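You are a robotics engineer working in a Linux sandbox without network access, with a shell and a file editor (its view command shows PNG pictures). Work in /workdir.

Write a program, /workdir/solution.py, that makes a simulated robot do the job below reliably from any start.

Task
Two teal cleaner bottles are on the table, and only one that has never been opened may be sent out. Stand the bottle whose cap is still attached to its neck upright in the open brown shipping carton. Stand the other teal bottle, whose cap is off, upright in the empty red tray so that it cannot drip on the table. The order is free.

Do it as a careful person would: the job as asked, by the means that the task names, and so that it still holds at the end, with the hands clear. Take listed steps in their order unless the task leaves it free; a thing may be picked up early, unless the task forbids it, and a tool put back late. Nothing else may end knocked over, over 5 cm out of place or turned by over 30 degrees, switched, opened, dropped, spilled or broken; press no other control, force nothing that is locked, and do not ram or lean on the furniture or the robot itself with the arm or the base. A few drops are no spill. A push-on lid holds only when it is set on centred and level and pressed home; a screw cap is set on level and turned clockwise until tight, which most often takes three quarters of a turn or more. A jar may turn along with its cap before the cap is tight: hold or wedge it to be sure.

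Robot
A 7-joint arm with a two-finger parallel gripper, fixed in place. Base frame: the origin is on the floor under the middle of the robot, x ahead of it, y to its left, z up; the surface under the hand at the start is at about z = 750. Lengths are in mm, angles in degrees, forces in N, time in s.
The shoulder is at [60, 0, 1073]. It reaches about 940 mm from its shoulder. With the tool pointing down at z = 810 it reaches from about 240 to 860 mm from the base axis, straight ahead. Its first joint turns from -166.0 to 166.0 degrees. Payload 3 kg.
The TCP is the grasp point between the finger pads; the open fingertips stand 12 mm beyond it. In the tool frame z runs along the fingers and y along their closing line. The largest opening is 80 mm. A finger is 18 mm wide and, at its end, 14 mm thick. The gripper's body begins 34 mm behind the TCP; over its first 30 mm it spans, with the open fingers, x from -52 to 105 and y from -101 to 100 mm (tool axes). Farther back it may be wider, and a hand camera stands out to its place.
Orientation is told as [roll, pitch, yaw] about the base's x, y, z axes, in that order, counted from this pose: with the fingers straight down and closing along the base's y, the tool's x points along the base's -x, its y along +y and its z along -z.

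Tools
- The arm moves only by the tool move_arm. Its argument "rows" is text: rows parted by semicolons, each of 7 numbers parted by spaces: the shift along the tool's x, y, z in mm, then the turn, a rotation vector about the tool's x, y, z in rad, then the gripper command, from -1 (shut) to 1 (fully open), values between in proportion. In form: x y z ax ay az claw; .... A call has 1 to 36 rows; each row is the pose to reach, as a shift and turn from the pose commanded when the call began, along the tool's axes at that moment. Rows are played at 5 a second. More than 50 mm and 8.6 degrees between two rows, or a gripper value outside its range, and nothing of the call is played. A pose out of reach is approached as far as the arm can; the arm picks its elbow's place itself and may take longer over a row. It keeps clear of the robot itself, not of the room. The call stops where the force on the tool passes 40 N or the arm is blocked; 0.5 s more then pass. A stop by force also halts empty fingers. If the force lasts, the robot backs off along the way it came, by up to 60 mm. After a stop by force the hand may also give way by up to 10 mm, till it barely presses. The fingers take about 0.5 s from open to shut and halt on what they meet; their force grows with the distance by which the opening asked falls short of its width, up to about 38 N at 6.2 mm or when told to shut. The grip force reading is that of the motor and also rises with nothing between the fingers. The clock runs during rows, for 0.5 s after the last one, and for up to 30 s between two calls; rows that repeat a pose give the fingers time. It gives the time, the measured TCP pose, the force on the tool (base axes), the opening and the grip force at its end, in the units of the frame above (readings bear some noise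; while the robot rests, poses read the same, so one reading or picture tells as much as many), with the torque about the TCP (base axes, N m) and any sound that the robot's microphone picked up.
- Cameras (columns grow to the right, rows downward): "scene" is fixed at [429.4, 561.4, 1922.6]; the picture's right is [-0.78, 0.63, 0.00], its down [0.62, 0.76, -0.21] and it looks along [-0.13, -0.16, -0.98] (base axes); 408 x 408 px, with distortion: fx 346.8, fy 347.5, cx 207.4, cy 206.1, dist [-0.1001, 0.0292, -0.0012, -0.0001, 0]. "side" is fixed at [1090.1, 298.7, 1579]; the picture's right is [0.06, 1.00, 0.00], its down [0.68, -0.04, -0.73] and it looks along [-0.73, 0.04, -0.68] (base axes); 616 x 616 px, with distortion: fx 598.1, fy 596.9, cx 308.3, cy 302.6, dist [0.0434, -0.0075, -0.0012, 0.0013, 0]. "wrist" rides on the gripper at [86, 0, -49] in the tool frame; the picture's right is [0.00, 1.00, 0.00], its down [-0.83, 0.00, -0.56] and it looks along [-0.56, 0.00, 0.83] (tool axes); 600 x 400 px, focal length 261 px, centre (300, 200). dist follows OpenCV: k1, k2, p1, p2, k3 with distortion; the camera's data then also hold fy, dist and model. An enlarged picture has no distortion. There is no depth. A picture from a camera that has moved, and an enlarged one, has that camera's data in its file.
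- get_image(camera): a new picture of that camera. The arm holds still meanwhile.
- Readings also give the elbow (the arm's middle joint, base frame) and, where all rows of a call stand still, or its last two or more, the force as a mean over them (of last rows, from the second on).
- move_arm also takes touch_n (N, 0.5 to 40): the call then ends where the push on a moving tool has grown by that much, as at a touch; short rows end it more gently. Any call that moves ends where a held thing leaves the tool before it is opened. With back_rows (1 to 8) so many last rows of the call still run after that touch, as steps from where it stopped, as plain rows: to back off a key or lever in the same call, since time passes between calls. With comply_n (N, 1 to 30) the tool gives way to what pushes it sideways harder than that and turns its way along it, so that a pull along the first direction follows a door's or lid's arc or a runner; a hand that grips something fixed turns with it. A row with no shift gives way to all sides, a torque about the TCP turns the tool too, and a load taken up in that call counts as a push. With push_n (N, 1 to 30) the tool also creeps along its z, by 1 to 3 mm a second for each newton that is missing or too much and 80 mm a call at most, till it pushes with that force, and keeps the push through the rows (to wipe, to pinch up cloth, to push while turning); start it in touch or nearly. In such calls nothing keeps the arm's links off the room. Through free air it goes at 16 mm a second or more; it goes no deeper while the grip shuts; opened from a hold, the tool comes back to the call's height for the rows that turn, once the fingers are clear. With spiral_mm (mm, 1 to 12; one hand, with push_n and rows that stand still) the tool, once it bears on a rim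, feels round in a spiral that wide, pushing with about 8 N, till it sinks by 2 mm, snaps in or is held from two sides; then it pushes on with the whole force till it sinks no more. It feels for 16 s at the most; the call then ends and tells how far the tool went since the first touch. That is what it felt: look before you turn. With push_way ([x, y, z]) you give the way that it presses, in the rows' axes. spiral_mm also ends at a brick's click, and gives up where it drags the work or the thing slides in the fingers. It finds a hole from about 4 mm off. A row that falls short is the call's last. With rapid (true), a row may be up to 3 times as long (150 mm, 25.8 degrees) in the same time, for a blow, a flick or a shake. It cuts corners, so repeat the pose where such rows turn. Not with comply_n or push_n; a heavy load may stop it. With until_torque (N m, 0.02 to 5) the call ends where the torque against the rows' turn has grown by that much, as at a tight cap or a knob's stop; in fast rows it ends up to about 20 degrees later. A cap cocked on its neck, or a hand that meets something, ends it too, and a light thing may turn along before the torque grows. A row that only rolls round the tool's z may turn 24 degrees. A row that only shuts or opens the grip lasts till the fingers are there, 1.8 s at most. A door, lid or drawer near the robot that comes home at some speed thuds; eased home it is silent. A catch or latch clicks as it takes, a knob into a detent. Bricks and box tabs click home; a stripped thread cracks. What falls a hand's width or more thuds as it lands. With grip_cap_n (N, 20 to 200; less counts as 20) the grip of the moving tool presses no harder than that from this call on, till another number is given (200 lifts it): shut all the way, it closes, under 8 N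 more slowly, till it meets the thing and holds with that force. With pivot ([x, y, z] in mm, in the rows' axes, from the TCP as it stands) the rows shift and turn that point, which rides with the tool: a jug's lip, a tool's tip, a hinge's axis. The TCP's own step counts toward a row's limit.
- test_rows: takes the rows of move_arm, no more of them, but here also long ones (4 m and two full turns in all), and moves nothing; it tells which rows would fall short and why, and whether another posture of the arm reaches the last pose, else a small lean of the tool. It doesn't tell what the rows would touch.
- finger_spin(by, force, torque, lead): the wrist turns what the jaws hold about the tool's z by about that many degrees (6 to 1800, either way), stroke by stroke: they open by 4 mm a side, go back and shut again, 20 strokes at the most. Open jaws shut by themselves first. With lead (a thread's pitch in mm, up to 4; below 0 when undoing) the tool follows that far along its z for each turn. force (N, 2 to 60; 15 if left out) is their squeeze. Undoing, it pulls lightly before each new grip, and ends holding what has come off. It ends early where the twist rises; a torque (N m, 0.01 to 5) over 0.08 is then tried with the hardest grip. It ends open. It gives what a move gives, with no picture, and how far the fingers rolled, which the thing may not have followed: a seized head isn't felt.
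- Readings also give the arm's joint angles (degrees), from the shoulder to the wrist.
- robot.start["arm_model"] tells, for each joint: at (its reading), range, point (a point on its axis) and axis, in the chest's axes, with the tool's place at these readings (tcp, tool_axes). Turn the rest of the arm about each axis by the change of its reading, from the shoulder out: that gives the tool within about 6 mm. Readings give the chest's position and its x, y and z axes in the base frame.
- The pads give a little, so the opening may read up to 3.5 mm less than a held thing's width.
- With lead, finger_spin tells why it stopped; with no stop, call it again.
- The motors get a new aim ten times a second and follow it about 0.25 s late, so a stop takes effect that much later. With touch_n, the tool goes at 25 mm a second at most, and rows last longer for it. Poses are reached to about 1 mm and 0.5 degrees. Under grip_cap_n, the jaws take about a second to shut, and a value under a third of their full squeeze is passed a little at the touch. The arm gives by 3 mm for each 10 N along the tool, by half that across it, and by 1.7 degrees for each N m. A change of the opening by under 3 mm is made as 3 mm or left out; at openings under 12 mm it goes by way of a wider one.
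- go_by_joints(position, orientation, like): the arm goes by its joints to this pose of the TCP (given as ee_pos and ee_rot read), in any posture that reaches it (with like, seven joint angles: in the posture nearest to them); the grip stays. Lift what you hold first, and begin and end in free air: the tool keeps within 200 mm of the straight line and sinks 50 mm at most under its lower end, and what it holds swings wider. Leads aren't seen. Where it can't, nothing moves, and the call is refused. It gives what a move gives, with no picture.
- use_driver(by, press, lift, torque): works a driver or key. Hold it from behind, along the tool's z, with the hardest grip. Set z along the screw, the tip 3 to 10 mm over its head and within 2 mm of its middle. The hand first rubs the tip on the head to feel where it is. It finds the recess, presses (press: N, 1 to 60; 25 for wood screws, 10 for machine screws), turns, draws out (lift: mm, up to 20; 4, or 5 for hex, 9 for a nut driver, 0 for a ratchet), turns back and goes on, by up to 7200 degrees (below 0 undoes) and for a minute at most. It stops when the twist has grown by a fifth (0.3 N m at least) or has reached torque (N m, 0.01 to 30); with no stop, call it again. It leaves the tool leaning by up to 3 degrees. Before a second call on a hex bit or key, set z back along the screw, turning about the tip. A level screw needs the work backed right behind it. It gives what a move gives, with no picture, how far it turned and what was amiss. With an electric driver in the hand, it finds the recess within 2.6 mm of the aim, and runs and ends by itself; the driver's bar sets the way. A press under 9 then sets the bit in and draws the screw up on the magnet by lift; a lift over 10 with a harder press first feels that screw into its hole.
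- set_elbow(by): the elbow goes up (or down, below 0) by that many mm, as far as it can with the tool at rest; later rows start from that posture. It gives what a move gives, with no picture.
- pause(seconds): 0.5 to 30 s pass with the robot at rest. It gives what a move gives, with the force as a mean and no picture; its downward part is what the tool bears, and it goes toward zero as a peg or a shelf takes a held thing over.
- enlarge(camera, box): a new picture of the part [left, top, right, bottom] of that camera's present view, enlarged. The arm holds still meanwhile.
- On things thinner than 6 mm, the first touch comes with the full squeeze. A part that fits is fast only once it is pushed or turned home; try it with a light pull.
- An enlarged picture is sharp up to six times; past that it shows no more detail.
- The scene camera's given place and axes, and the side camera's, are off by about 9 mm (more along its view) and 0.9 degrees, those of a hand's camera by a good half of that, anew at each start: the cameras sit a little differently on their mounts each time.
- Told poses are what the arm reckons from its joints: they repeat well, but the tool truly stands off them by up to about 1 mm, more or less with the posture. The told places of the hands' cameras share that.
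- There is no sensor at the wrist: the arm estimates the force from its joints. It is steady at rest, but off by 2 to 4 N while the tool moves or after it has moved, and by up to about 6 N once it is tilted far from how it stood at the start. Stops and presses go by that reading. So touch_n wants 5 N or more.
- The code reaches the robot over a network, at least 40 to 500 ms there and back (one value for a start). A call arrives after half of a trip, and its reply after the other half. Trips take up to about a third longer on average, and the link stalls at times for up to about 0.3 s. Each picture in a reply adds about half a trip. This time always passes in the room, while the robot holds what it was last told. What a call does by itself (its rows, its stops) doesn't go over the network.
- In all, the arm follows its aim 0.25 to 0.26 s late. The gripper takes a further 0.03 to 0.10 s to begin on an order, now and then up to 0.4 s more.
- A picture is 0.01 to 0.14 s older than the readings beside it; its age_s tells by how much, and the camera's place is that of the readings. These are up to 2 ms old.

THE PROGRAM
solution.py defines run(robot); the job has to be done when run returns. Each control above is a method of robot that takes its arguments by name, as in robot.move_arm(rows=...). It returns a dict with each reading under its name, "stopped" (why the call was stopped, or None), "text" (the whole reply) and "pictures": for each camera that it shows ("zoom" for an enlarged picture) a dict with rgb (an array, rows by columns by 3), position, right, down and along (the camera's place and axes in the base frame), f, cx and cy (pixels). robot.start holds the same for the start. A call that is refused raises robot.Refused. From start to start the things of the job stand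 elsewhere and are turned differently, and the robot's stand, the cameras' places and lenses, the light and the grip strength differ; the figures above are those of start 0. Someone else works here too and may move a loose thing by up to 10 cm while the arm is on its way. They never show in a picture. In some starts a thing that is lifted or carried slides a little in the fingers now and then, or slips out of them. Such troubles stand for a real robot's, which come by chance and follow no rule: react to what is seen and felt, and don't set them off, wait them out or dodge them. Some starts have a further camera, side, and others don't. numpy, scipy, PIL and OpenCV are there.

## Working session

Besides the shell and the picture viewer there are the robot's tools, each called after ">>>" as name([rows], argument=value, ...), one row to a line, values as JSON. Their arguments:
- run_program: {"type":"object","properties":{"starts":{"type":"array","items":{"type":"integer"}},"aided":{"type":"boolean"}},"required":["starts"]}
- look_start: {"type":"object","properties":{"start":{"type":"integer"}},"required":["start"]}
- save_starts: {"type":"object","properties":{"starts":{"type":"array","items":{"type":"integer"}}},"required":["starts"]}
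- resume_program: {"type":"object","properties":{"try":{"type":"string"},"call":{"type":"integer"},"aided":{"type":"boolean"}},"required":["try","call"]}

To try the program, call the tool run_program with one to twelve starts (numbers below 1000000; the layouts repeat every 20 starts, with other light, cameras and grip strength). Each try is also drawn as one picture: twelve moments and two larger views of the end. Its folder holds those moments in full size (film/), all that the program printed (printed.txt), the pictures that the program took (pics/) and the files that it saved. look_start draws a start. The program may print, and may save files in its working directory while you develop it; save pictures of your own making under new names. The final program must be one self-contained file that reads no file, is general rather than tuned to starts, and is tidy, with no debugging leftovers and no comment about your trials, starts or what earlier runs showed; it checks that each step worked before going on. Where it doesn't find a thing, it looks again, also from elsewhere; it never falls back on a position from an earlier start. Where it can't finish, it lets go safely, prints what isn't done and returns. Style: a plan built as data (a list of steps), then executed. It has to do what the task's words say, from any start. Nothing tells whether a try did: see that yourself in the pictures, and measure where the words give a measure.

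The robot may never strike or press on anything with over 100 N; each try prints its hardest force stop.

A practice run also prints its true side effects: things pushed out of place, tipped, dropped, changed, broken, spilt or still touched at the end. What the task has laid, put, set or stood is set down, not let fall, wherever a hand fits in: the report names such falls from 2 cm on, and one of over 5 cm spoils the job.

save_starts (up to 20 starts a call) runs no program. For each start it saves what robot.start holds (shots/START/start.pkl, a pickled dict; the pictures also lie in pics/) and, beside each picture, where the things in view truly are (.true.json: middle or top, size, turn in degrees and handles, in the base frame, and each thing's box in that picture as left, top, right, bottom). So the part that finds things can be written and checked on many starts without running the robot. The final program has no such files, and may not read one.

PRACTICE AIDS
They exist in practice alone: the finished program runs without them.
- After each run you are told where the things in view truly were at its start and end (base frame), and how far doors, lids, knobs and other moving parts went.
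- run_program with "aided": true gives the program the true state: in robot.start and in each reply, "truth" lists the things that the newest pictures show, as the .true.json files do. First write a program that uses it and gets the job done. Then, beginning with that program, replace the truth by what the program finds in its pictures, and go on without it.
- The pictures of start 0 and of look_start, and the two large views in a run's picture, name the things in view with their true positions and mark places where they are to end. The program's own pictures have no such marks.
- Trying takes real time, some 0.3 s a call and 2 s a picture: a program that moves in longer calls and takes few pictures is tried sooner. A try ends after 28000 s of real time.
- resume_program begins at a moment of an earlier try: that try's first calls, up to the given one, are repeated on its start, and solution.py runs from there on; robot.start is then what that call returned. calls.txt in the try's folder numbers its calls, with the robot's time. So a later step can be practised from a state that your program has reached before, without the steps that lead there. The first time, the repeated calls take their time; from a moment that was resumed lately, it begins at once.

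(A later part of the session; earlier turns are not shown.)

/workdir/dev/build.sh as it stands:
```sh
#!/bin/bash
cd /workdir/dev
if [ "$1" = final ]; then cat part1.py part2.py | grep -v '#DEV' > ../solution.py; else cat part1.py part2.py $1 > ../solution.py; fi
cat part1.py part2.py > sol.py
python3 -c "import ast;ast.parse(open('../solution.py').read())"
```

>>> run_program(starts=[80,1049,1091,1136,1133,1124,1152,1110,1144,1035,1033,1071])

```text
start 80: the program ran to its end; ended at 116 s after 74 calls; force stops 0; side effects: none; picture: runs/093_start80/film.png
truly, at the start (base frame, mm): cleaner bottle middle [471.0, 427.0, 874.0], turned -37.0 degrees; shipping carton top [620.0, 190.0, 752.0], turned 162.0 degrees; cleaner bottle middle [355.0, 526.0, 874.0], turned 119.0 degrees; outgoing post tray top [89.0, 710.0, 752.0], turned 26.0 degrees; lid middle [471.0, 427.0, 989.0], turned -37.0 degrees; shipping carton back flap middle [586.0, 89.0, 891.0], turned to 115.0 degrees (shut 0.0, open 130.0); shipping carton front flap middle [654.0, 292.0, 891.0], turned to 115.0 degrees (shut 0.0, open 130.0); shipping carton middle [620.0, 190.0, 800.0], turned 162.0 degrees; ink pad middle [764.0, 325.0, 756.0], turned -45.0 degrees; report middle [629.0, 516.0, 760.0], turned -133.0 degrees; report middle [629.0, 516.0, 753.0], turned -135.0 degrees; rubber stamp middle [785.0, 431.0, 786.0], turned -45.0 degrees
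truly, at the end (base frame, mm): cleaner bottle middle [618.0, 193.0, 877.0], turned -64.0 degrees; shipping carton top [620.0, 190.0, 752.0], turned 162.0 degrees; cleaner bottle middle [88.0, 710.0, 878.0], turned 147.0 degrees; outgoing post tray top [89.0, 710.0, 752.0], turned 26.0 degrees; lid middle [618.0, 193.0, 992.0], turned -64.0 degrees; shipping carton back flap middle [586.0, 89.0, 891.0], turned to 115.0 degrees (shut 0.0, open 130.0); shipping carton front flap middle [654.0, 292.0, 891.0], turned to 115.0 degrees (shut 0.0, open 130.0); shipping carton middle [620.0, 190.0, 800.0], turned 162.0 degrees
truly, parts that move: shipping carton back flap turns from 0 (shut) to 130 (open) degrees: 115 at the start, 115 to 115 on the way, 115 at the end; shipping carton front flap turns from 0 (shut) to 130 (open) degrees: 115 at the start, 115 to 115 on the way, 115 at the end; heavy stapler lever turns from 0 (shut) to 32 (open) degrees: -0 at the start, -0 to -0 on the way, -0 at the end; adding machine zero key slides from 0 (shut) to 3 (open) mm: -0 at the start, -0 to -0 on the way, -0 at the end; adding machine total key slides from 0 (shut) to 3 (open) mm: -0 at the start, -0 to -0 on the way, -0 at the end; postal scale tare key slides from 0 (shut) to 3 (open) mm: -0 at the start, -0 to -0 on the way, -0 at the end
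lift: the open bottle has slid in the fingers
Both bottles stand where they belong.

start 1049: the program ran to its end; ended at 121 s after 74 calls; force stops 0; side effects: none; picture: runs/093_start1049/film.png
truly, at the start (base frame, mm): cleaner bottle middle [450.0, 437.0, 874.0], turned -167.0 degrees; shipping carton top [559.0, 245.0, 752.0], turned -62.0 degrees; cleaner bottle middle [279.0, 501.0, 874.0], turned 123.0 degrees; outgoing post tray top [28.0, 762.0, 752.0], turned -65.0 degrees; lid middle [450.0, 437.0, 989.0], turned -167.0 degrees; shipping carton front flap middle [464.0, 195.0, 891.0], turned to 115.0 degrees (shut 0.0, open 130.0); shipping carton middle [559.0, 245.0, 800.0], turned -62.0 degrees; shipping carton back flap middle [653.0, 294.0, 891.0], turned to 115.0 degrees (shut 0.0, open 130.0); report middle [594.0, 552.0, 760.0], turned -133.0 degrees; report middle [594.0, 552.0, 753.0], turned -135.0 degrees; paper roll middle [438.0, 658.0, 778.0], turned -135.0 degrees; ink pad middle [728.0, 361.0, 756.0], turned -45.0 degrees
truly, at the end (base frame, mm): cleaner bottle middle [555.0, 246.0, 877.0], turned 170.0 degrees; shipping carton top [559.0, 245.0, 752.0], turned -62.0 degrees; cleaner bottle middle [23.0, 758.0, 878.0], turned 152.0 degrees; outgoing post tray top [28.0, 762.0, 752.0], turned -65.0 degrees; lid middle [555.0, 246.0, 992.0], turned 170.0 degrees; shipping carton front flap middle [464.0, 195.0, 891.0], turned to 115.0 degrees (shut 0.0, open 130.0); shipping carton back flap middle [653.0, 294.0, 891.0], turned to 115.0 degrees (shut 0.0, open 130.0); shipping carton middle [559.0, 245.0, 800.0], turned -62.0 degrees
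truly, parts that move: shipping carton front flap turns from 0 (shut) to 130 (open) degrees: 115 at the start, 115 to 115 on the way, 115 at the end; shipping carton back flap turns from 0 (shut) to 130 (open) degrees: 115 at the start, 115 to 115 on the way, 115 at the end; adding machine zero key slides from 0 (shut) to 3 (open) mm: -0 at the start, -0 to -0 on the way, -0 at the end; adding machine total key slides from 0 (shut) to 3 (open) mm: -0 at the start, -0 to -0 on the way, -0 at the end; adding machine one key slides from 0 (shut) to 3 (open) mm: -0 at the start, -0 to -0 on the way, -0 at the end; heavy stapler lever turns from 0 (shut) to 32 (open) degrees: -0 at the start, -0 to -0 on the way, -0 at the end; postal scale tare key slides from 0 (shut) to 3 (open) mm: -0 at the start, -0 to -0 on the way, -0 at the end
lift: the open bottle has slid in the fingers
Both bottles stand where they belong.

start 1091: the program ran to its end; ended at 101 s after 56 calls; force stops 0; side effects: none; picture: runs/093_start1091/film.png
truly, at the start (base frame, mm): cleaner bottle middle [274.0, 548.0, 874.0], turned -151.0 degrees; shipping carton top [640.0, 161.0, 752.0], turned -27.0 degrees; cleaner bottle middle [354.0, 479.0, 874.0], turned 64.0 degrees; outgoing post tray top [124.0, 670.0, 752.0], turned 46.0 degrees; lid middle [274.0, 548.0, 989.0], turned -151.0 degrees; outgoing post tray middle [124.0, 670.0, 775.0], turned -44.0 degrees
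truly, at the end (base frame, mm): cleaner bottle middle [640.0, 164.0, 877.0], turned 156.0 degrees; shipping carton top [640.0, 161.0, 752.0], turned -27.0 degrees; cleaner bottle middle [122.0, 670.0, 878.0], turned 89.0 degrees; outgoing post tray top [124.0, 670.0, 752.0], turned 46.0 degrees; lid middle [640.0, 164.0, 993.0], turned 156.0 degrees; shipping carton front flap middle [591.0, 66.0, 891.0], turned to 115.0 degrees (shut 0.0, open 130.0); shipping carton back flap middle [689.0, 255.0, 891.0], turned to 115.0 degrees (shut 0.0, open 130.0); shipping carton middle [640.0, 161.0, 800.0], turned -27.0 degrees
truly, parts that move: shipping carton back flap turns from 0 (shut) to 130 (open) degrees: 115 at the start, 115 to 115 on the way, 115 at the end; shipping carton front flap turns from 0 (shut) to 130 (open) degrees: 115 at the start, 115 to 115 on the way, 115 at the end; adding machine total key slides from 0 (shut) to 3 (open) mm: -0 at the start, -0 to -0 on the way, -0 at the end; adding machine zero key slides from 0 (shut) to 3 (open) mm: -0 at the start, -0 to -0 on the way, -0 at the end; postal scale tare key slides from 0 (shut) to 3 (open) mm: -0 at the start, -0 to -0 on the way, -0 at the end
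Both bottles stand where they belong.

start 1136: the program ran to its end; ended at 104 s after 54 calls; force stops 0; side effects: none; picture: runs/093_start1136/film.png
truly, at the start (base frame, mm): cleaner bottle middle [436.0, 445.0, 874.0], turned 168.0 degrees; shipping carton top [612.0, 261.0, 752.0], turned -65.0 degrees; cleaner bottle middle [258.0, 595.0, 874.0], turned -114.0 degrees; outgoing post tray top [61.0, 834.0, 752.0], turned -23.0 degrees
truly, at the end (base frame, mm): cleaner bottle middle [612.0, 258.0, 877.0], turned 142.0 degrees; shipping carton top [612.0, 261.0, 752.0], turned -65.0 degrees; cleaner bottle middle [67.0, 834.0, 878.0], turned -92.0 degrees; outgoing post tray top [61.0, 834.0, 752.0], turned -23.0 degrees; lid middle [612.0, 258.0, 992.0], turned 142.0 degrees; shipping carton front flap middle [515.0, 216.0, 891.0], turned to 115.0 degrees (shut 0.0, open 130.0); shipping carton back flap middle [708.0, 306.0, 891.0], turned to 115.0 degrees (shut 0.0, open 130.0); shipping carton middle [612.0, 261.0, 800.0], turned -65.0 degrees
truly, parts that move: shipping carton front flap turns from 0 (shut) to 130 (open) degrees: 115 at the start, 115 to 115 on the way, 115 at the end; shipping carton back flap turns from 0 (shut) to 130 (open) degrees: 115 at the start, 115 to 115 on the way, 115 at the end; adding machine zero key slides from 0 (shut) to 3 (open) mm: -0 at the start, -0 to -0 on the way, -0 at the end; adding machine total key slides from 0 (shut) to 3 (open) mm: -0 at the start, -0 to -0 on the way, -0 at the end; heavy stapler lever turns from 0 (shut) to 32 (open) degrees: -0 at the start, -0 to -0 on the way, -0 at the end; label printer print key slides from 0 (shut) to 3 (open) mm: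 -0 at the start, -0 to -0 on the way, -0 at the end; postal scale tare key slides from 0 (shut) to 3 (open) mm: -0 at the start, -0 to -0 on the way, -0 at the end; postal scale power key slides from 0 (shut) to 3 (open) mm: -0 at the start, -0 to -0 on the way, -0 at the end
Both bottles stand where they belong.

start 1133: the program ran to its end; ended at 104 s after 54 calls; force stops 0; side effects: none; picture: runs/093_start1133/film.png
truly, at the start (base frame, mm): cleaner bottle middle [620.0, 354.0, 874.0], turned 114.0 degrees; shipping carton top [740.0, 197.0, 752.0], turned 52.0 degrees; cleaner bottle middle [334.0, 661.0, 874.0], turned -146.0 degrees; outgoing post tray top [40.0, 838.0, 752.0], turned 137.0 degrees
truly, at the end (base frame, mm): cleaner bottle middle [741.0, 201.0, 877.0], turned 98.0 degrees; shipping carton top [740.0, 197.0, 752.0], turned 52.0 degrees; cleaner bottle middle [34.0, 835.0, 878.0], turned -125.0 degrees; outgoing post tray top [40.0, 838.0, 752.0], turned 137.0 degrees; lid middle [741.0, 201.0, 992.0], turned 98.0 degrees; shipping carton back flap middle [656.0, 264.0, 891.0], turned to 115.0 degrees (shut 0.0, open 130.0); shipping carton front flap middle [824.0, 131.0, 891.0], turned to 115.0 degrees (shut 0.0, open 130.0); shipping carton middle [740.0, 197.0, 800.0], turned 52.0 degrees
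truly, parts that move: shipping carton back flap turns from 0 (shut) to 130 (open) degrees: 115 at the start, 115 to 115 on the way, 115 at the end; shipping carton front flap turns from 0 (shut) to 130 (open) degrees: 115 at the start, 115 to 115 on the way, 115 at the end; adding machine zero key slides from 0 (shut) to 3 (open) mm: -0 at the start, -0 to -0 on the way, -0 at the end; adding machine total key slides from 0 (shut) to 3 (open) mm: -0 at the start, -0 to -0 on the way, -0 at the end; adding machine plus key slides from 0 (shut) to 3 (open) mm: -0 at the start, -0 to -0 on the way, -0 at the end; heavy stapler lever turns from 0 (shut) to 32 (open) degrees: -0 at the start, -0 to -0 on the way, -0 at the end; postal scale tare key slides from 0 (shut) to 3 (open) mm: -0 at the start, -0 to -0 on the way, -0 at the end
Both bottles stand where they belong.

start 1124: the program ran to its end; ended at 89 s after 53 calls; force stops 0; side effects: none; picture: runs/093_start1124/film.png
truly, at the start (base frame, mm): cleaner bottle middle [479.0, 416.0, 874.0], turned -13.0 degrees; shipping carton top [684.0, 282.0, 752.0], turned -56.0 degrees; cleaner bottle middle [371.0, 650.0, 874.0], turned 155.0 degrees; outgoing post tray top [188.0, 769.0, 752.0], turned -39.0 degrees; shipping carton front flap middle [595.0, 222.0, 891.0], turned to 115.0 degrees (shut 0.0, open 130.0); lid middle [479.0, 416.0, 989.0], turned -13.0 degrees; shipping carton middle [684.0, 282.0, 800.0], turned -56.0 degrees; shipping carton back flap middle [772.0, 342.0, 891.0], turned to 115.0 degrees (shut 0.0, open 130.0)
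truly, at the end (base frame, mm): cleaner bottle middle [687.0, 283.0, 877.0], turned -34.0 degrees; cleaner bottle middle [189.0, 770.0, 878.0], turned 171.0 degrees; outgoing post tray top [188.0, 769.0, 752.0], turned -39.0 degrees; lid middle [687.0, 283.0, 992.0], turned -34.0 degrees; shipping carton front flap middle [595.0, 222.0, 891.0], turned to 115.0 degrees (shut 0.0, open 130.0); shipping carton back flap middle [772.0, 342.0, 891.0], turned to 115.0 degrees (shut 0.0, open 130.0); shipping carton middle [684.0, 282.0, 800.0], turned -56.0 degrees
truly, parts that move: shipping carton front flap turns from 0 (shut) to 130 (open) degrees: 115 at the start, 115 to 115 on the way, 115 at the end; shipping carton back flap turns from 0 (shut) to 130 (open) degrees: 115 at the start, 115 to 115 on the way, 115 at the end; adding machine total key slides from 0 (shut) to 3 (open) mm: -0 at the start, -0 to -0 on the way, -0 at the end; adding machine zero key slides from 0 (shut) to 3 (open) mm: -0 at the start, -0 to -0 on the way, -0 at the end; heavy stapler lever turns from 0 (shut) to 32 (open) degrees: -0 at the start, -0 to -0 on the way, -0 at the end; postal scale tare key slides from 0 (shut) to 3 (open) mm: -0 at the start, -0 to -0 on the way, -0 at the end
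Both bottles stand where they belong.

start 1152: the program ran to its end; ended at 106 s after 54 calls; force stops 0; side effects: none; picture: runs/093_start1152/film.png
truly, at the start (base frame, mm): cleaner bottle middle [414.0, 402.0, 874.0], turned 94.0 degrees; shipping carton top [583.0, 255.0, 752.0], turned 131.0 degrees; cleaner bottle middle [326.0, 531.0, 874.0], turned 76.0 degrees; outgoing post tray top [54.0, 825.0, 752.0], turned 176.0 degrees; shipping carton back flap middle [503.0, 185.0, 891.0], turned to 115.0 degrees (shut 0.0, open 130.0); lid middle [414.0, 402.0, 989.0], turned 94.0 degrees; shipping carton front flap middle [664.0, 325.0, 891.0], turned to 115.0 degrees (shut 0.0, open 130.0); shipping carton middle [583.0, 255.0, 800.0], turned 131.0 degrees
truly, at the end (base frame, mm): cleaner bottle middle [584.0, 254.0, 877.0], turned 71.0 degrees; shipping carton top [583.0, 255.0, 752.0], turned 131.0 degrees; cleaner bottle middle [55.0, 825.0, 878.0], turned 106.0 degrees; outgoing post tray top [54.0, 825.0, 752.0], turned 176.0 degrees; lid middle [584.0, 254.0, 992.0], turned 71.0 degrees; shipping carton back flap middle [503.0, 185.0, 891.0], turned to 115.0 degrees (shut 0.0, open 130.0); shipping carton front flap middle [664.0, 325.0, 891.0], turned to 115.0 degrees (shut 0.0, open 130.0); shipping carton middle [583.0, 255.0, 800.0], turned 131.0 degrees
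truly, parts that move: shipping carton back flap turns from 0 (shut) to 130 (open) degrees: 115 at the start, 115 to 115 on the way, 115 at the end; shipping carton front flap turns from 0 (shut) to 130 (open) degrees: 115 at the start, 115 to 115 on the way, 115 at the end; postal scale tare key slides from 0 (shut) to 3 (open) mm: -0 at the start, -0 to -0 on the way, -0 at the end; label printer print key slides from 0 (shut) to 3 (open) mm: -0 at the start, -0 to -0 on the way, -0 at the end; postal scale power key slides from 0 (shut) to 3 (open) mm: -0 at the start, -0 to -0 on the way, -0 at the end
Both bottles stand where they belong.

start 1110: the program ran to its end; ended at 94 s after 55 calls; force stops 0; side effects: none; picture: runs/093_start1110/film.png
truly, at the start (base frame, mm): cleaner bottle middle [473.0, 385.0, 874.0], turned 57.0 degrees; shipping carton top [682.0, 107.0, 752.0], turned -57.0 degrees; cleaner bottle middle [410.0, 492.0, 874.0], turned 77.0 degrees; outgoing post tray top [110.0, 721.0, 752.0], turned 137.0 degrees; lid middle [473.0, 385.0, 989.0], turned 57.0 degrees; paper roll middle [474.0, 622.0, 778.0], turned -135.0 degrees; report middle [629.0, 516.0, 760.0], turned -133.0 degrees; shipping carton front flap middle [593.0, 49.0, 891.0], turned to 115.0 degrees (shut 0.0, open 130.0); report middle [629.0, 516.0, 753.0], turned -135.0 degrees
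truly, at the end (base frame, mm): cleaner bottle middle [682.0, 108.0, 877.0], turned 24.0 degrees; cleaner bottle middle [108.0, 722.0, 878.0], turned 110.0 degrees; outgoing post tray top [110.0, 721.0, 752.0], turned 137.0 degrees; lid middle [682.0, 108.0, 992.0], turned 24.0 degrees; shipping carton front flap middle [593.0, 49.0, 891.0], turned to 115.0 degrees (shut 0.0, open 130.0); shipping carton back flap middle [772.0, 165.0, 891.0], turned to 115.0 degrees (shut 0.0, open 130.0); shipping carton middle [682.0, 107.0, 800.0], turned -57.0 degrees
truly, parts that move: shipping carton front flap turns from 0 (shut) to 130 (open) degrees: 115 at the start, 115 to 115 on the way, 115 at the end; shipping carton back flap turns from 0 (shut) to 130 (open) degrees: 115 at the start, 115 to 115 on the way, 115 at the end; adding machine zero key slides from 0 (shut) to 3 (open) mm: -0 at the start, -0 to -0 on the way, -0 at the end; adding machine total key slides from 0 (shut) to 3 (open) mm: -0 at the start, -0 to -0 on the way, -0 at the end; adding machine one key slides from 0 (shut) to 3 (open) mm: -0 at the start, -0 to -0 on the way, -0 at the end; adding machine plus key slides from 0 (shut) to 3 (open) mm: -0 at the start, -0 to -0 on the way, -0 at the end; heavy stapler lever turns from 0 (shut) to 32 (open) degrees: -0 at the start, -0 to -0 on the way, -0 at the end
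Both bottles stand where they belong.

start 1144: the program ran to its end; ended at 87 s after 52 calls; force stops 0; side effects: none; picture: runs/093_start1144/film.png
truly, at the start (base frame, mm): cleaner bottle middle [479.0, 416.0, 874.0], turned -13.0 degrees; shipping carton top [684.0, 282.0, 752.0], turned -56.0 degrees; cleaner bottle middle [371.0, 650.0, 874.0], turned 155.0 degrees; outgoing post tray top [188.0, 769.0, 752.0], turned -39.0 degrees; shipping carton front flap middle [595.0, 222.0, 891.0], turned to 115.0 degrees (shut 0.0, open 130.0); lid middle [479.0, 416.0, 989.0], turned -13.0 degrees; shipping carton middle [684.0, 282.0, 800.0], turned -56.0 degrees; shipping carton back flap middle [772.0, 342.0, 891.0], turned to 115.0 degrees (shut 0.0, open 130.0)
truly, at the end (base frame, mm): cleaner bottle middle [683.0, 283.0, 877.0], turned -34.0 degrees; shipping carton top [684.0, 282.0, 752.0], turned -56.0 degrees; cleaner bottle middle [189.0, 765.0, 878.0], turned 171.0 degrees; outgoing post tray top [188.0, 769.0, 752.0], turned -39.0 degrees; lid middle [683.0, 283.0, 992.0], turned -34.0 degrees; shipping carton front flap middle [595.0, 222.0, 891.0], turned to 115.0 degrees (shut 0.0, open 130.0); shipping carton back flap middle [772.0, 342.0, 891.0], turned to 115.0 degrees (shut 0.0, open 130.0); shipping carton middle [684.0, 282.0, 800.0], turned -56.0 degrees
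truly, parts that move: shipping carton front flap turns from 0 (shut) to 130 (open) degrees: 115 at the start, 115 to 115 on the way, 115 at the end; shipping carton back flap turns from 0 (shut) to 130 (open) degrees: 115 at the start, 115 to 115 on the way, 115 at the end; adding machine total key slides from 0 (shut) to 3 (open) mm: -0 at the start, -0 to -0 on the way, -0 at the end; adding machine zero key slides from 0 (shut) to 3 (open) mm: -0 at the start, -0 to -0 on the way, -0 at the end; heavy stapler lever turns from 0 (shut) to 32 (open) degrees: -0 at the start, -0 to -0 on the way, -0 at the end; postal scale tare key slides from 0 (shut) to 3 (open) mm: -0 at the start, -0 to -0 on the way, -0 at the end
Both bottles stand where they belong.

start 1035: the program ran to its end; ended at 270 s after 140 calls; force stops 0; side effects: none; picture: runs/093_start1035/film.png
truly, at the start (base frame, mm): cleaner bottle middle [409.0, 449.0, 874.0], turned 139.0 degrees; shipping carton top [684.0, 272.0, 752.0], turned 103.0 degrees; cleaner bottle middle [344.0, 587.0, 874.0], turned -20.0 degrees; outgoing post tray top [211.0, 751.0, 752.0], turned 138.0 degrees; lid middle [409.0, 449.0, 989.0], turned 139.0 degrees; shipping carton back flap middle [580.0, 249.0, 891.0], turned to 115.0 degrees (shut 0.0, open 130.0); lid middle [424.0, 707.0, 762.0], turned -135.0 degrees; outgoing post tray middle [211.0, 751.0, 775.0], turned 48.0 degrees
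truly, at the end (base frame, mm): cleaner bottle middle [686.0, 275.0, 877.0], turned 74.0 degrees; shipping carton top [684.0, 272.0, 752.0], turned 103.0 degrees; cleaner bottle middle [210.0, 754.0, 878.0], turned -11.0 degrees; outgoing post tray top [211.0, 751.0, 752.0], turned 138.0 degrees; lid middle [686.0, 275.0, 992.0], turned 74.0 degrees; shipping carton back flap middle [580.0, 249.0, 891.0], turned to 115.0 degrees (shut 0.0, open 130.0); shipping carton front flap middle [788.0, 296.0, 891.0], turned to 115.0 degrees (shut 0.0, open 130.0); shipping carton middle [684.0, 272.0, 800.0], turned 103.0 degrees
truly, parts that move: shipping carton back flap turns from 0 (shut) to 130 (open) degrees: 115 at the start, 115 to 115 on the way, 115 at the end; shipping carton front flap turns from 0 (shut) to 130 (open) degrees: 115 at the start, 115 to 115 on the way, 115 at the end; postal scale tare key slides from 0 (shut) to 3 (open) mm: -0 at the start, -0 to -0 on the way, -0 at the end; heavy stapler lever turns from 0 (shut) to 32 (open) degrees: -0 at the start, -0 to -0 on the way, -0 at the end; hole punch lever turns from 0 (shut) to 34 (open) degrees: -0 at the start, -0 to -0 on the way, -0 at the end; adding machine zero key slides from 0 (shut) to 3 (open) mm: -0 at the start, -0 to -0 on the way, -0 at the end; adding machine total key slides from 0 (shut) to 3 (open) mm: -0 at the start, -0 to -0 on the way, -0 at the end; adding machine one key slides from 0 (shut) to 3 (open) mm: -0 at the start, -0 to -0 on the way, -0 at the end
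carry: the bottle slipped out of the fingers
locate: the capped bottle has fallen over
grasp_fallen: the neck of the fallen capped bottle cannot be reached
pull_clear: there is no room to draw the fallen capped bottle clear
lift: the bottle slipped out of the fingers
confirm: the capped bottle has fallen over
grasp_fallen: the neck of the fallen capped bottle cannot be reached
locate: the capped bottle has fallen over
Both bottles stand where they belong.

start 1033: the program ran to its end; ended at 96 s after 55 calls; force stops 0; side effects: none; picture: runs/093_start1033/film.png
truly, at the start (base frame, mm): cleaner bottle middle [620.0, 354.0, 874.0], turned 114.0 degrees; shipping carton top [740.0, 197.0, 752.0], turned 52.0 degrees; cleaner bottle middle [334.0, 661.0, 874.0], turned -146.0 degrees; outgoing post tray top [40.0, 838.0, 752.0], turned 137.0 degrees
truly, at the end (base frame, mm): cleaner bottle middle [743.0, 201.0, 877.0], turned 98.0 degrees; cleaner bottle middle [39.0, 840.0, 878.0], turned -125.0 degrees; lid middle [743.0, 201.0, 992.0], turned 98.0 degrees; shipping carton back flap middle [656.0, 264.0, 891.0], turned to 115.0 degrees (shut 0.0, open 130.0); shipping carton front flap middle [824.0, 131.0, 891.0], turned to 115.0 degrees (shut 0.0, open 130.0); shipping carton middle [740.0, 197.0, 800.0], turned 52.0 degrees
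truly, parts that move: shipping carton back flap turns from 0 (shut) to 130 (open) degrees: 115 at the start, 115 to 115 on the way, 115 at the end; shipping carton front flap turns from 0 (shut) to 130 (open) degrees: 115 at the start, 115 to 115 on the way, 115 at the end; adding machine zero key slides from 0 (shut) to 3 (open) mm: -0 at the start, -0 to -0 on the way, -0 at the end; adding machine total key slides from 0 (shut) to 3 (open) mm: -0 at the start, -0 to -0 on the way, -0 at the end; adding machine plus key slides from 0 (shut) to 3 (open) mm: -0 at the start, -0 to -0 on the way, -0 at the end; heavy stapler lever turns from 0 (shut) to 32 (open) degrees: -0 at the start, -0 to -0 on the way, -0 at the end; postal scale tare key slides from 0 (shut) to 3 (open) mm: -0 at the start, -0 to -0 on the way, -0 at the end
Both bottles stand where they belong.

start 1071: the program ran to its end; ended at 111 s after 56 calls; force stops 0; side effects: none; picture: runs/093_start1071/film.png
truly, at the start (base frame, mm): cleaner bottle middle [274.0, 548.0, 874.0], turned -151.0 degrees; shipping carton top [640.0, 161.0, 752.0], turned -27.0 degrees; cleaner bottle middle [354.0, 479.0, 874.0], turned 63.0 degrees; outgoing post tray top [124.0, 670.0, 752.0], turned 46.0 degrees; shipping carton front flap middle [591.0, 66.0, 891.0], turned to 115.0 degrees (shut 0.0, open 130.0); shipping carton back flap middle [689.0, 255.0, 891.0], turned to 115.0 degrees (shut 0.0, open 130.0); shipping carton middle [640.0, 161.0, 800.0], turned -27.0 degrees
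truly, at the end (base frame, mm): cleaner bottle middle [639.0, 162.0, 877.0], turned 156.0 degrees; shipping carton top [640.0, 161.0, 752.0], turned -27.0 degrees; cleaner bottle middle [126.0, 673.0, 878.0], turned 89.0 degrees; outgoing post tray top [124.0, 670.0, 752.0], turned 46.0 degrees; lid middle [639.0, 162.0, 992.0], turned 156.0 degrees; shipping carton front flap middle [591.0, 66.0, 891.0], turned to 115.0 degrees (shut 0.0, open 130.0); shipping carton back flap middle [689.0, 255.0, 891.0], turned to 115.0 degrees (shut 0.0, open 130.0); shipping carton middle [640.0, 161.0, 800.0], turned -27.0 degrees
truly, parts that move: shipping carton front flap turns from 0 (shut) to 130 (open) degrees: 115 at the start, 115 to 115 on the way, 115 at the end; shipping carton back flap turns from 0 (shut) to 130 (open) degrees: 115 at the start, 115 to 115 on the way, 115 at the end; adding machine total key slides from 0 (shut) to 3 (open) mm: -0 at the start, -0 to -0 on the way, -0 at the end; adding machine zero key slides from 0 (shut) to 3 (open) mm: -0 at the start, -0 to -0 on the way, -0 at the end; postal scale tare key slides from 0 (shut) to 3 (open) mm: -0 at the start, -0 to -0 on the way, -0 at the end
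Both bottles stand where they belong.
```

```bash
cd /workdir/dev; python3 margins.py 093; grep -n "^!!\|^==\|left the tool" ../runs/093_start1035/log.txt | cut -c1-150
```

```text
brown carton confirm colour 23 0.90@1049 0.91@1133 0.92@1144 0.92@80 0.93@1136 med 0.95
brown carton confirm edges 23 0.53@1071 0.53@1071 0.53@1110 0.54@1110 0.55@1091 med 0.58
brown carton confirm view 23 1.00@1033 1.00@1033 1.00@1035 1.00@1049 1.00@1049 med 1.00
brown carton glance edges 24 0.50@1071 0.51@1133 0.53@1049 0.53@80 0.54@1091 med 0.58
brown carton locate colour 15 0.96@1133 0.96@1136 0.97@1144 0.97@80 0.98@1035 med 0.98
brown carton locate edges 15 0.54@1110 0.56@1071 0.58@1133 0.58@80 0.59@1152 med 0.60
brown carton locate view 15 1.00@1033 1.00@1035 1.00@1035 1.00@1035 1.00@1035 med 1.00
capped confirm 23 1.17@1071 1.18@1071 1.29@1110 1.29@1152 1.30@1035 med 1.33
capped grasp 13 1.02@1110 1.10@1033 1.17@1071 1.18@1035 1.18@1133 med 1.21
capped locate 5 1.25@1035 1.30@1144 1.37@1124 1.37@1133 1.41@1033 med 1.37
confirm -lean 35 -1.50@1136 -0.60@1049 -0.30@1133 -0.30@1144 -0.00@1033 med 0.00
held -lean 64 -5.10@1033 -5.00@1136 -4.80@1133 -4.70@1152 -3.20@1033 med -0.60
held value 64 0.49@1110 0.53@1110 0.62@1110 0.66@1124 0.67@1124 med 1.05
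letgo -y 27 -5.10@1136 -4.80@1049 -4.00@1133 -3.40@1035 -2.60@1133 med -1.00
letgo value 27 0.53@1091 0.54@1049 0.59@1035 0.59@1144 0.60@1071 med 0.76
mount 12 0.69@1110 0.77@1033 0.80@80 0.81@1035 0.81@1049 med 0.83
open confirm 12 1.16@1035 1.18@1049 1.28@1110 1.30@1144 1.32@1152 med 1.34
open grasp 15 1.07@1071 1.08@1110 1.17@1136 1.21@1091 1.25@1124 med 1.30
open locate 13 1.47@1110 1.52@1133 1.52@80 1.55@80 1.56@1049 med 1.58
red tray confirm colour 12 0.91@1133 0.92@1035 0.92@1071 0.92@1091 0.92@80 med 0.94
red tray confirm edges 12 0.57@1071 0.57@80 0.58@1035 0.58@1110 0.60@1049 med 0.60
red tray confirm view 12 0.87@1033 0.87@1133 0.90@1136 0.91@1124 0.91@1152 med 0.97
red tray glance edges 33 0.52@80 0.54@1071 0.55@1049 0.55@1091 0.57@1071 med 0.62
red tray locate colour 15 0.96@1133 0.97@1049 0.97@1091 0.97@1144 0.98@1035 med 0.98
red tray locate edges 15 0.56@1035 0.57@1035 0.59@1071 0.59@1133 0.59@80 med 0.61
red tray locate view 15 1.00@1033 1.00@1035 1.00@1035 1.00@1049 1.00@1049 med 1.00
room 35 18.40@1133 21.00@1136 22.90@1033 22.90@80 23.00@1152 med 38.00
1:== survey []
28:== locate ['capped bottle', 'brown carton']
34:== grasp ['capped bottle', 'brown carton']
39:== lift ['capped bottle', 'brown carton']
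43:== carry ['capped bottle', 'brown carton']
44:   38.8 [498.6, 456.4, 1059.9, -14.7, 0.0] F [-0.8, -0.7, 0.2] w 0.0 10 stopped in row 5: the held thing left the tool; the commanded pose is  ['he
45:!! the bottle slipped out of the fingers
49:== locate ['capped bottle', 'brown carton']
77:!! the capped bottle has fallen over
78:== grasp_fallen ['capped bottle', 'brown carton']
80:!! the neck of the fallen capped bottle cannot be reached
81:== pull_clear ['capped bottle', 'brown carton']
124:!! there is no room to draw the fallen capped bottle clear
125:== locate ['open bottle', 'red tray']
136:== grasp ['open bottle', 'red tray']
141:== lift ['open bottle', 'red tray']
142:   90.0 [344.2, 586.7, 1036.0, -15.3, 0.1] F [-0.4, -0.8, -0.5] w 0.0 11 stopped in row 7: the held thing left the tool; the commanded pose is  
143:!! the bottle slipped out of the fingers
147:== locate ['open bottle', 'red tray']
159:== grasp ['open bottle', 'red tray']
164:== lift ['open bottle', 'red tray']
168:== carry ['open bottle', 'red tray']
172:== set_down ['open bottle', 'red tray']
175:== let_go ['open bottle', 'red tray']
180:== confirm ['open bottle', 'red tray']
186:== confirm ['capped bottle', 'brown carton']
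207:!! the capped bottle has fallen over
208:== grasp_fallen ['capped bottle', 'brown carton']
210:!! the neck of the fallen capped bottle cannot be reached
211:== pull_clear ['capped bottle', 'brown carton']
234:== locate ['capped bottle', 'brown carton']
263:!! the capped bottle has fallen over
264:== grasp_fallen ['capped bottle', 'brown carton']
283:== stand_up ['capped bottle', 'brown carton']
286:== let_go ['capped bottle', 'brown carton']
291:== locate ['capped bottle', 'brown carton']
298:== grasp ['capped bottle', 'brown carton']
303:== lift ['capped bottle', 'brown carton']
307:== carry ['capped bottle', 'brown carton']
314:== set_down ['capped bottle', 'brown carton']
317:== let_go ['capped bottle', 'brown carton']
322:== confirm ['capped bottle', 'brown carton']
```

View /workdir/runs/093_start1035/film.png

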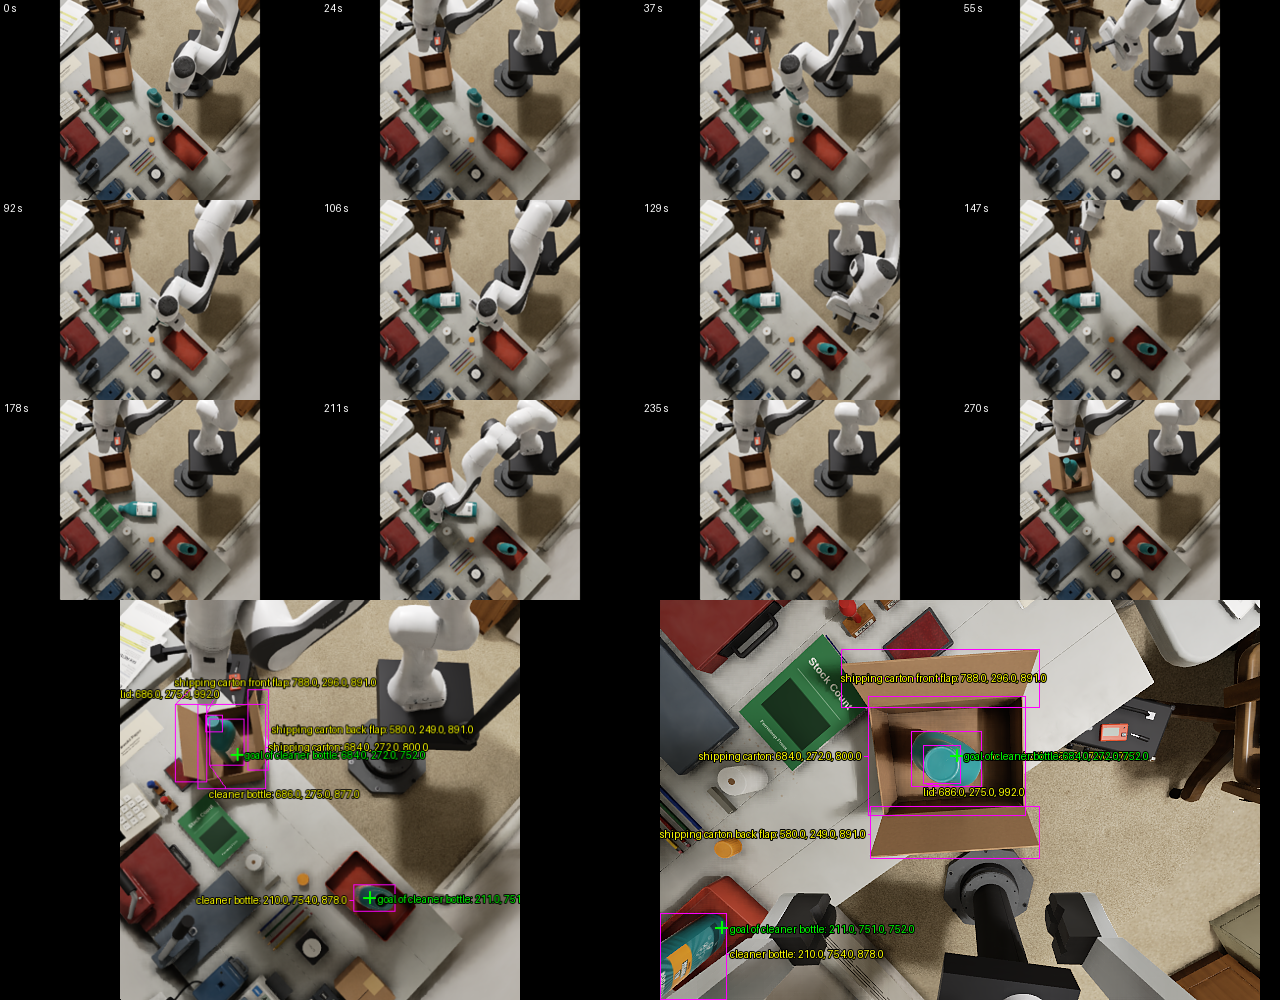

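```bash
cd /workdir/dev; ./build.sh final; cp part1.py part1_v94.py; cp part2.py part2_v94.py; cd ..; cp solution.py dev/final_v94.py; awk 'length>120' solution.py; wc -l solution.py; grep -n "DEV\|note(\|open(\|RIM" solution.py; python3 -c "import solution"; python3 -m pyflakes solution.py 2>&1 | head; diff dev/final_v83.py solution.py; md5sum solution.py
```

```text
1186 solution.py
python3.13: No module named pyflakes
19a20
> PALE = np.array([205.0, 198.0, 186.0])  # the colour tests are made for pictures in which pale grey looks like this
177a179,185
> def white_balance(pictures):
>     """Gains for red, green and blue that give the palest parts of these pictures the colour PALE."""
>     pixels = np.vstack([picture["rgb"].reshape(-1, 3) for picture in pictures])
>     paleness = pixels.min(1)
>     return PALE / np.maximum(pixels[paleness >= np.percentile(paleness, 80)].mean(0), 1)
> 
> 
181c189
<     def __init__(self, picture, on_hand, mount=np.zeros(4)):
---
>     def __init__(self, picture, on_hand, gains=1, mount=np.zeros(4)):
183c191
<         rgb = blur(picture["rgb"].astype(np.float32), 0.6)
---
>         rgb = blur((picture["rgb"] * gains).astype(np.float32), 0.6)
262a271,276
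> def disc(reach):
>     """The cells of a map within this distance (mm) of the middle one."""
>     size = 2 * round(reach / CELL) + 1
>     return cv2.getStructuringElement(cv2.MORPH_ELLIPSE, (size, size))
> 
> 
450c464
<         while len(fits) < 10 and fill.max() > 0.55:
---
>         while len(fits) < 10 and fill.max() > 0.42:
580c594
<         self.mount = np.zeros(4)
---
>         self.gains, self.mount = np.ones(3), np.zeros(4)
653c667
<         return View(self.robot.get_image(camera="wrist")["pictures"]["wrist"], True, self.mount)
---
>         return View(self.robot.get_image(camera="wrist")["pictures"]["wrist"], True, self.gains, self.mount)
697c711
<         self.heights = cv2.dilate(heights, cv2.getStructuringElement(cv2.MORPH_ELLIPSE, (7, 7)))
---
>         self.heights = cv2.dilate(heights, disc(20))
703c717,720
<         self.risk = 4 + 5 * (1 - bare) + 3 * ramp(inland, 90, 20) + 100 * ramp(inland, 20, 0)
---
>         clutter = blur(cv2.dilate(blur(1 - bare, 1), disc(30)), 3)
>         self.risk = 4 + 5 * clutter + 3 * ramp(inland, 90, 20) + 100 * ramp(inland, 20, 0)
>         # A bottle that drops onto a rim topples, and it may then tumble over the table's edge.
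>         self.rim_risk = 3 + 9 * ramp(inland, 200, 40)
725c742,743
<         risk = read(self.risk, cell_of(spots)) + 3 * (under > 20) + 0.04 * under + 30 * (under > 220)
---
>         risk = read(self.risk, cell_of(spots)) + read(self.rim_risk, cell_of(spots)) * (under > 20)
>         risk += 0.04 * under + 30 * (under > 220)
812,813c830,833
<         """Look over the table, measure the hand camera's mount and note where the things are."""
<         fixed = [View(picture, False) for name, picture in self.robot.start["pictures"].items() if name != "wrist"]
---
>         """Look over the table, measure the hand camera's colour cast and mount, and note where the things are."""
>         arm = self.arm
>         fixed = [View(picture, False, white_balance([picture]))
>                  for name, picture in self.robot.start["pictures"].items() if name != "wrist"]
819,820c839,842
<             views = self.sweep(self.middle, wide)
<             mount, contrast = measure_mount(views, self.arm.pose)
---
>             pictures = [view.picture for view in self.sweep(self.middle, wide)]
>             arm.gains = white_balance(pictures)
>             views = [View(picture, True, arm.gains) for picture in pictures]
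>             arm.mount, contrast = measure_mount(views, arm.pose)
825d846
<         self.arm.mount = mount
827,828c848,849
<             view.remount(mount)
<         self.bare = blur(ramp(from_above(views, "bare", TABLE) + from_above(views, "teal", TABLE), 0, 0.7), 6)
---
>             view.remount(arm.mount)
>         self.bare = ramp(from_above(views, "bare", TABLE) + from_above(views, "teal", TABLE), 0, 0.7)
a23d41438eecb62b2574d6657efc4857  solution.py
```

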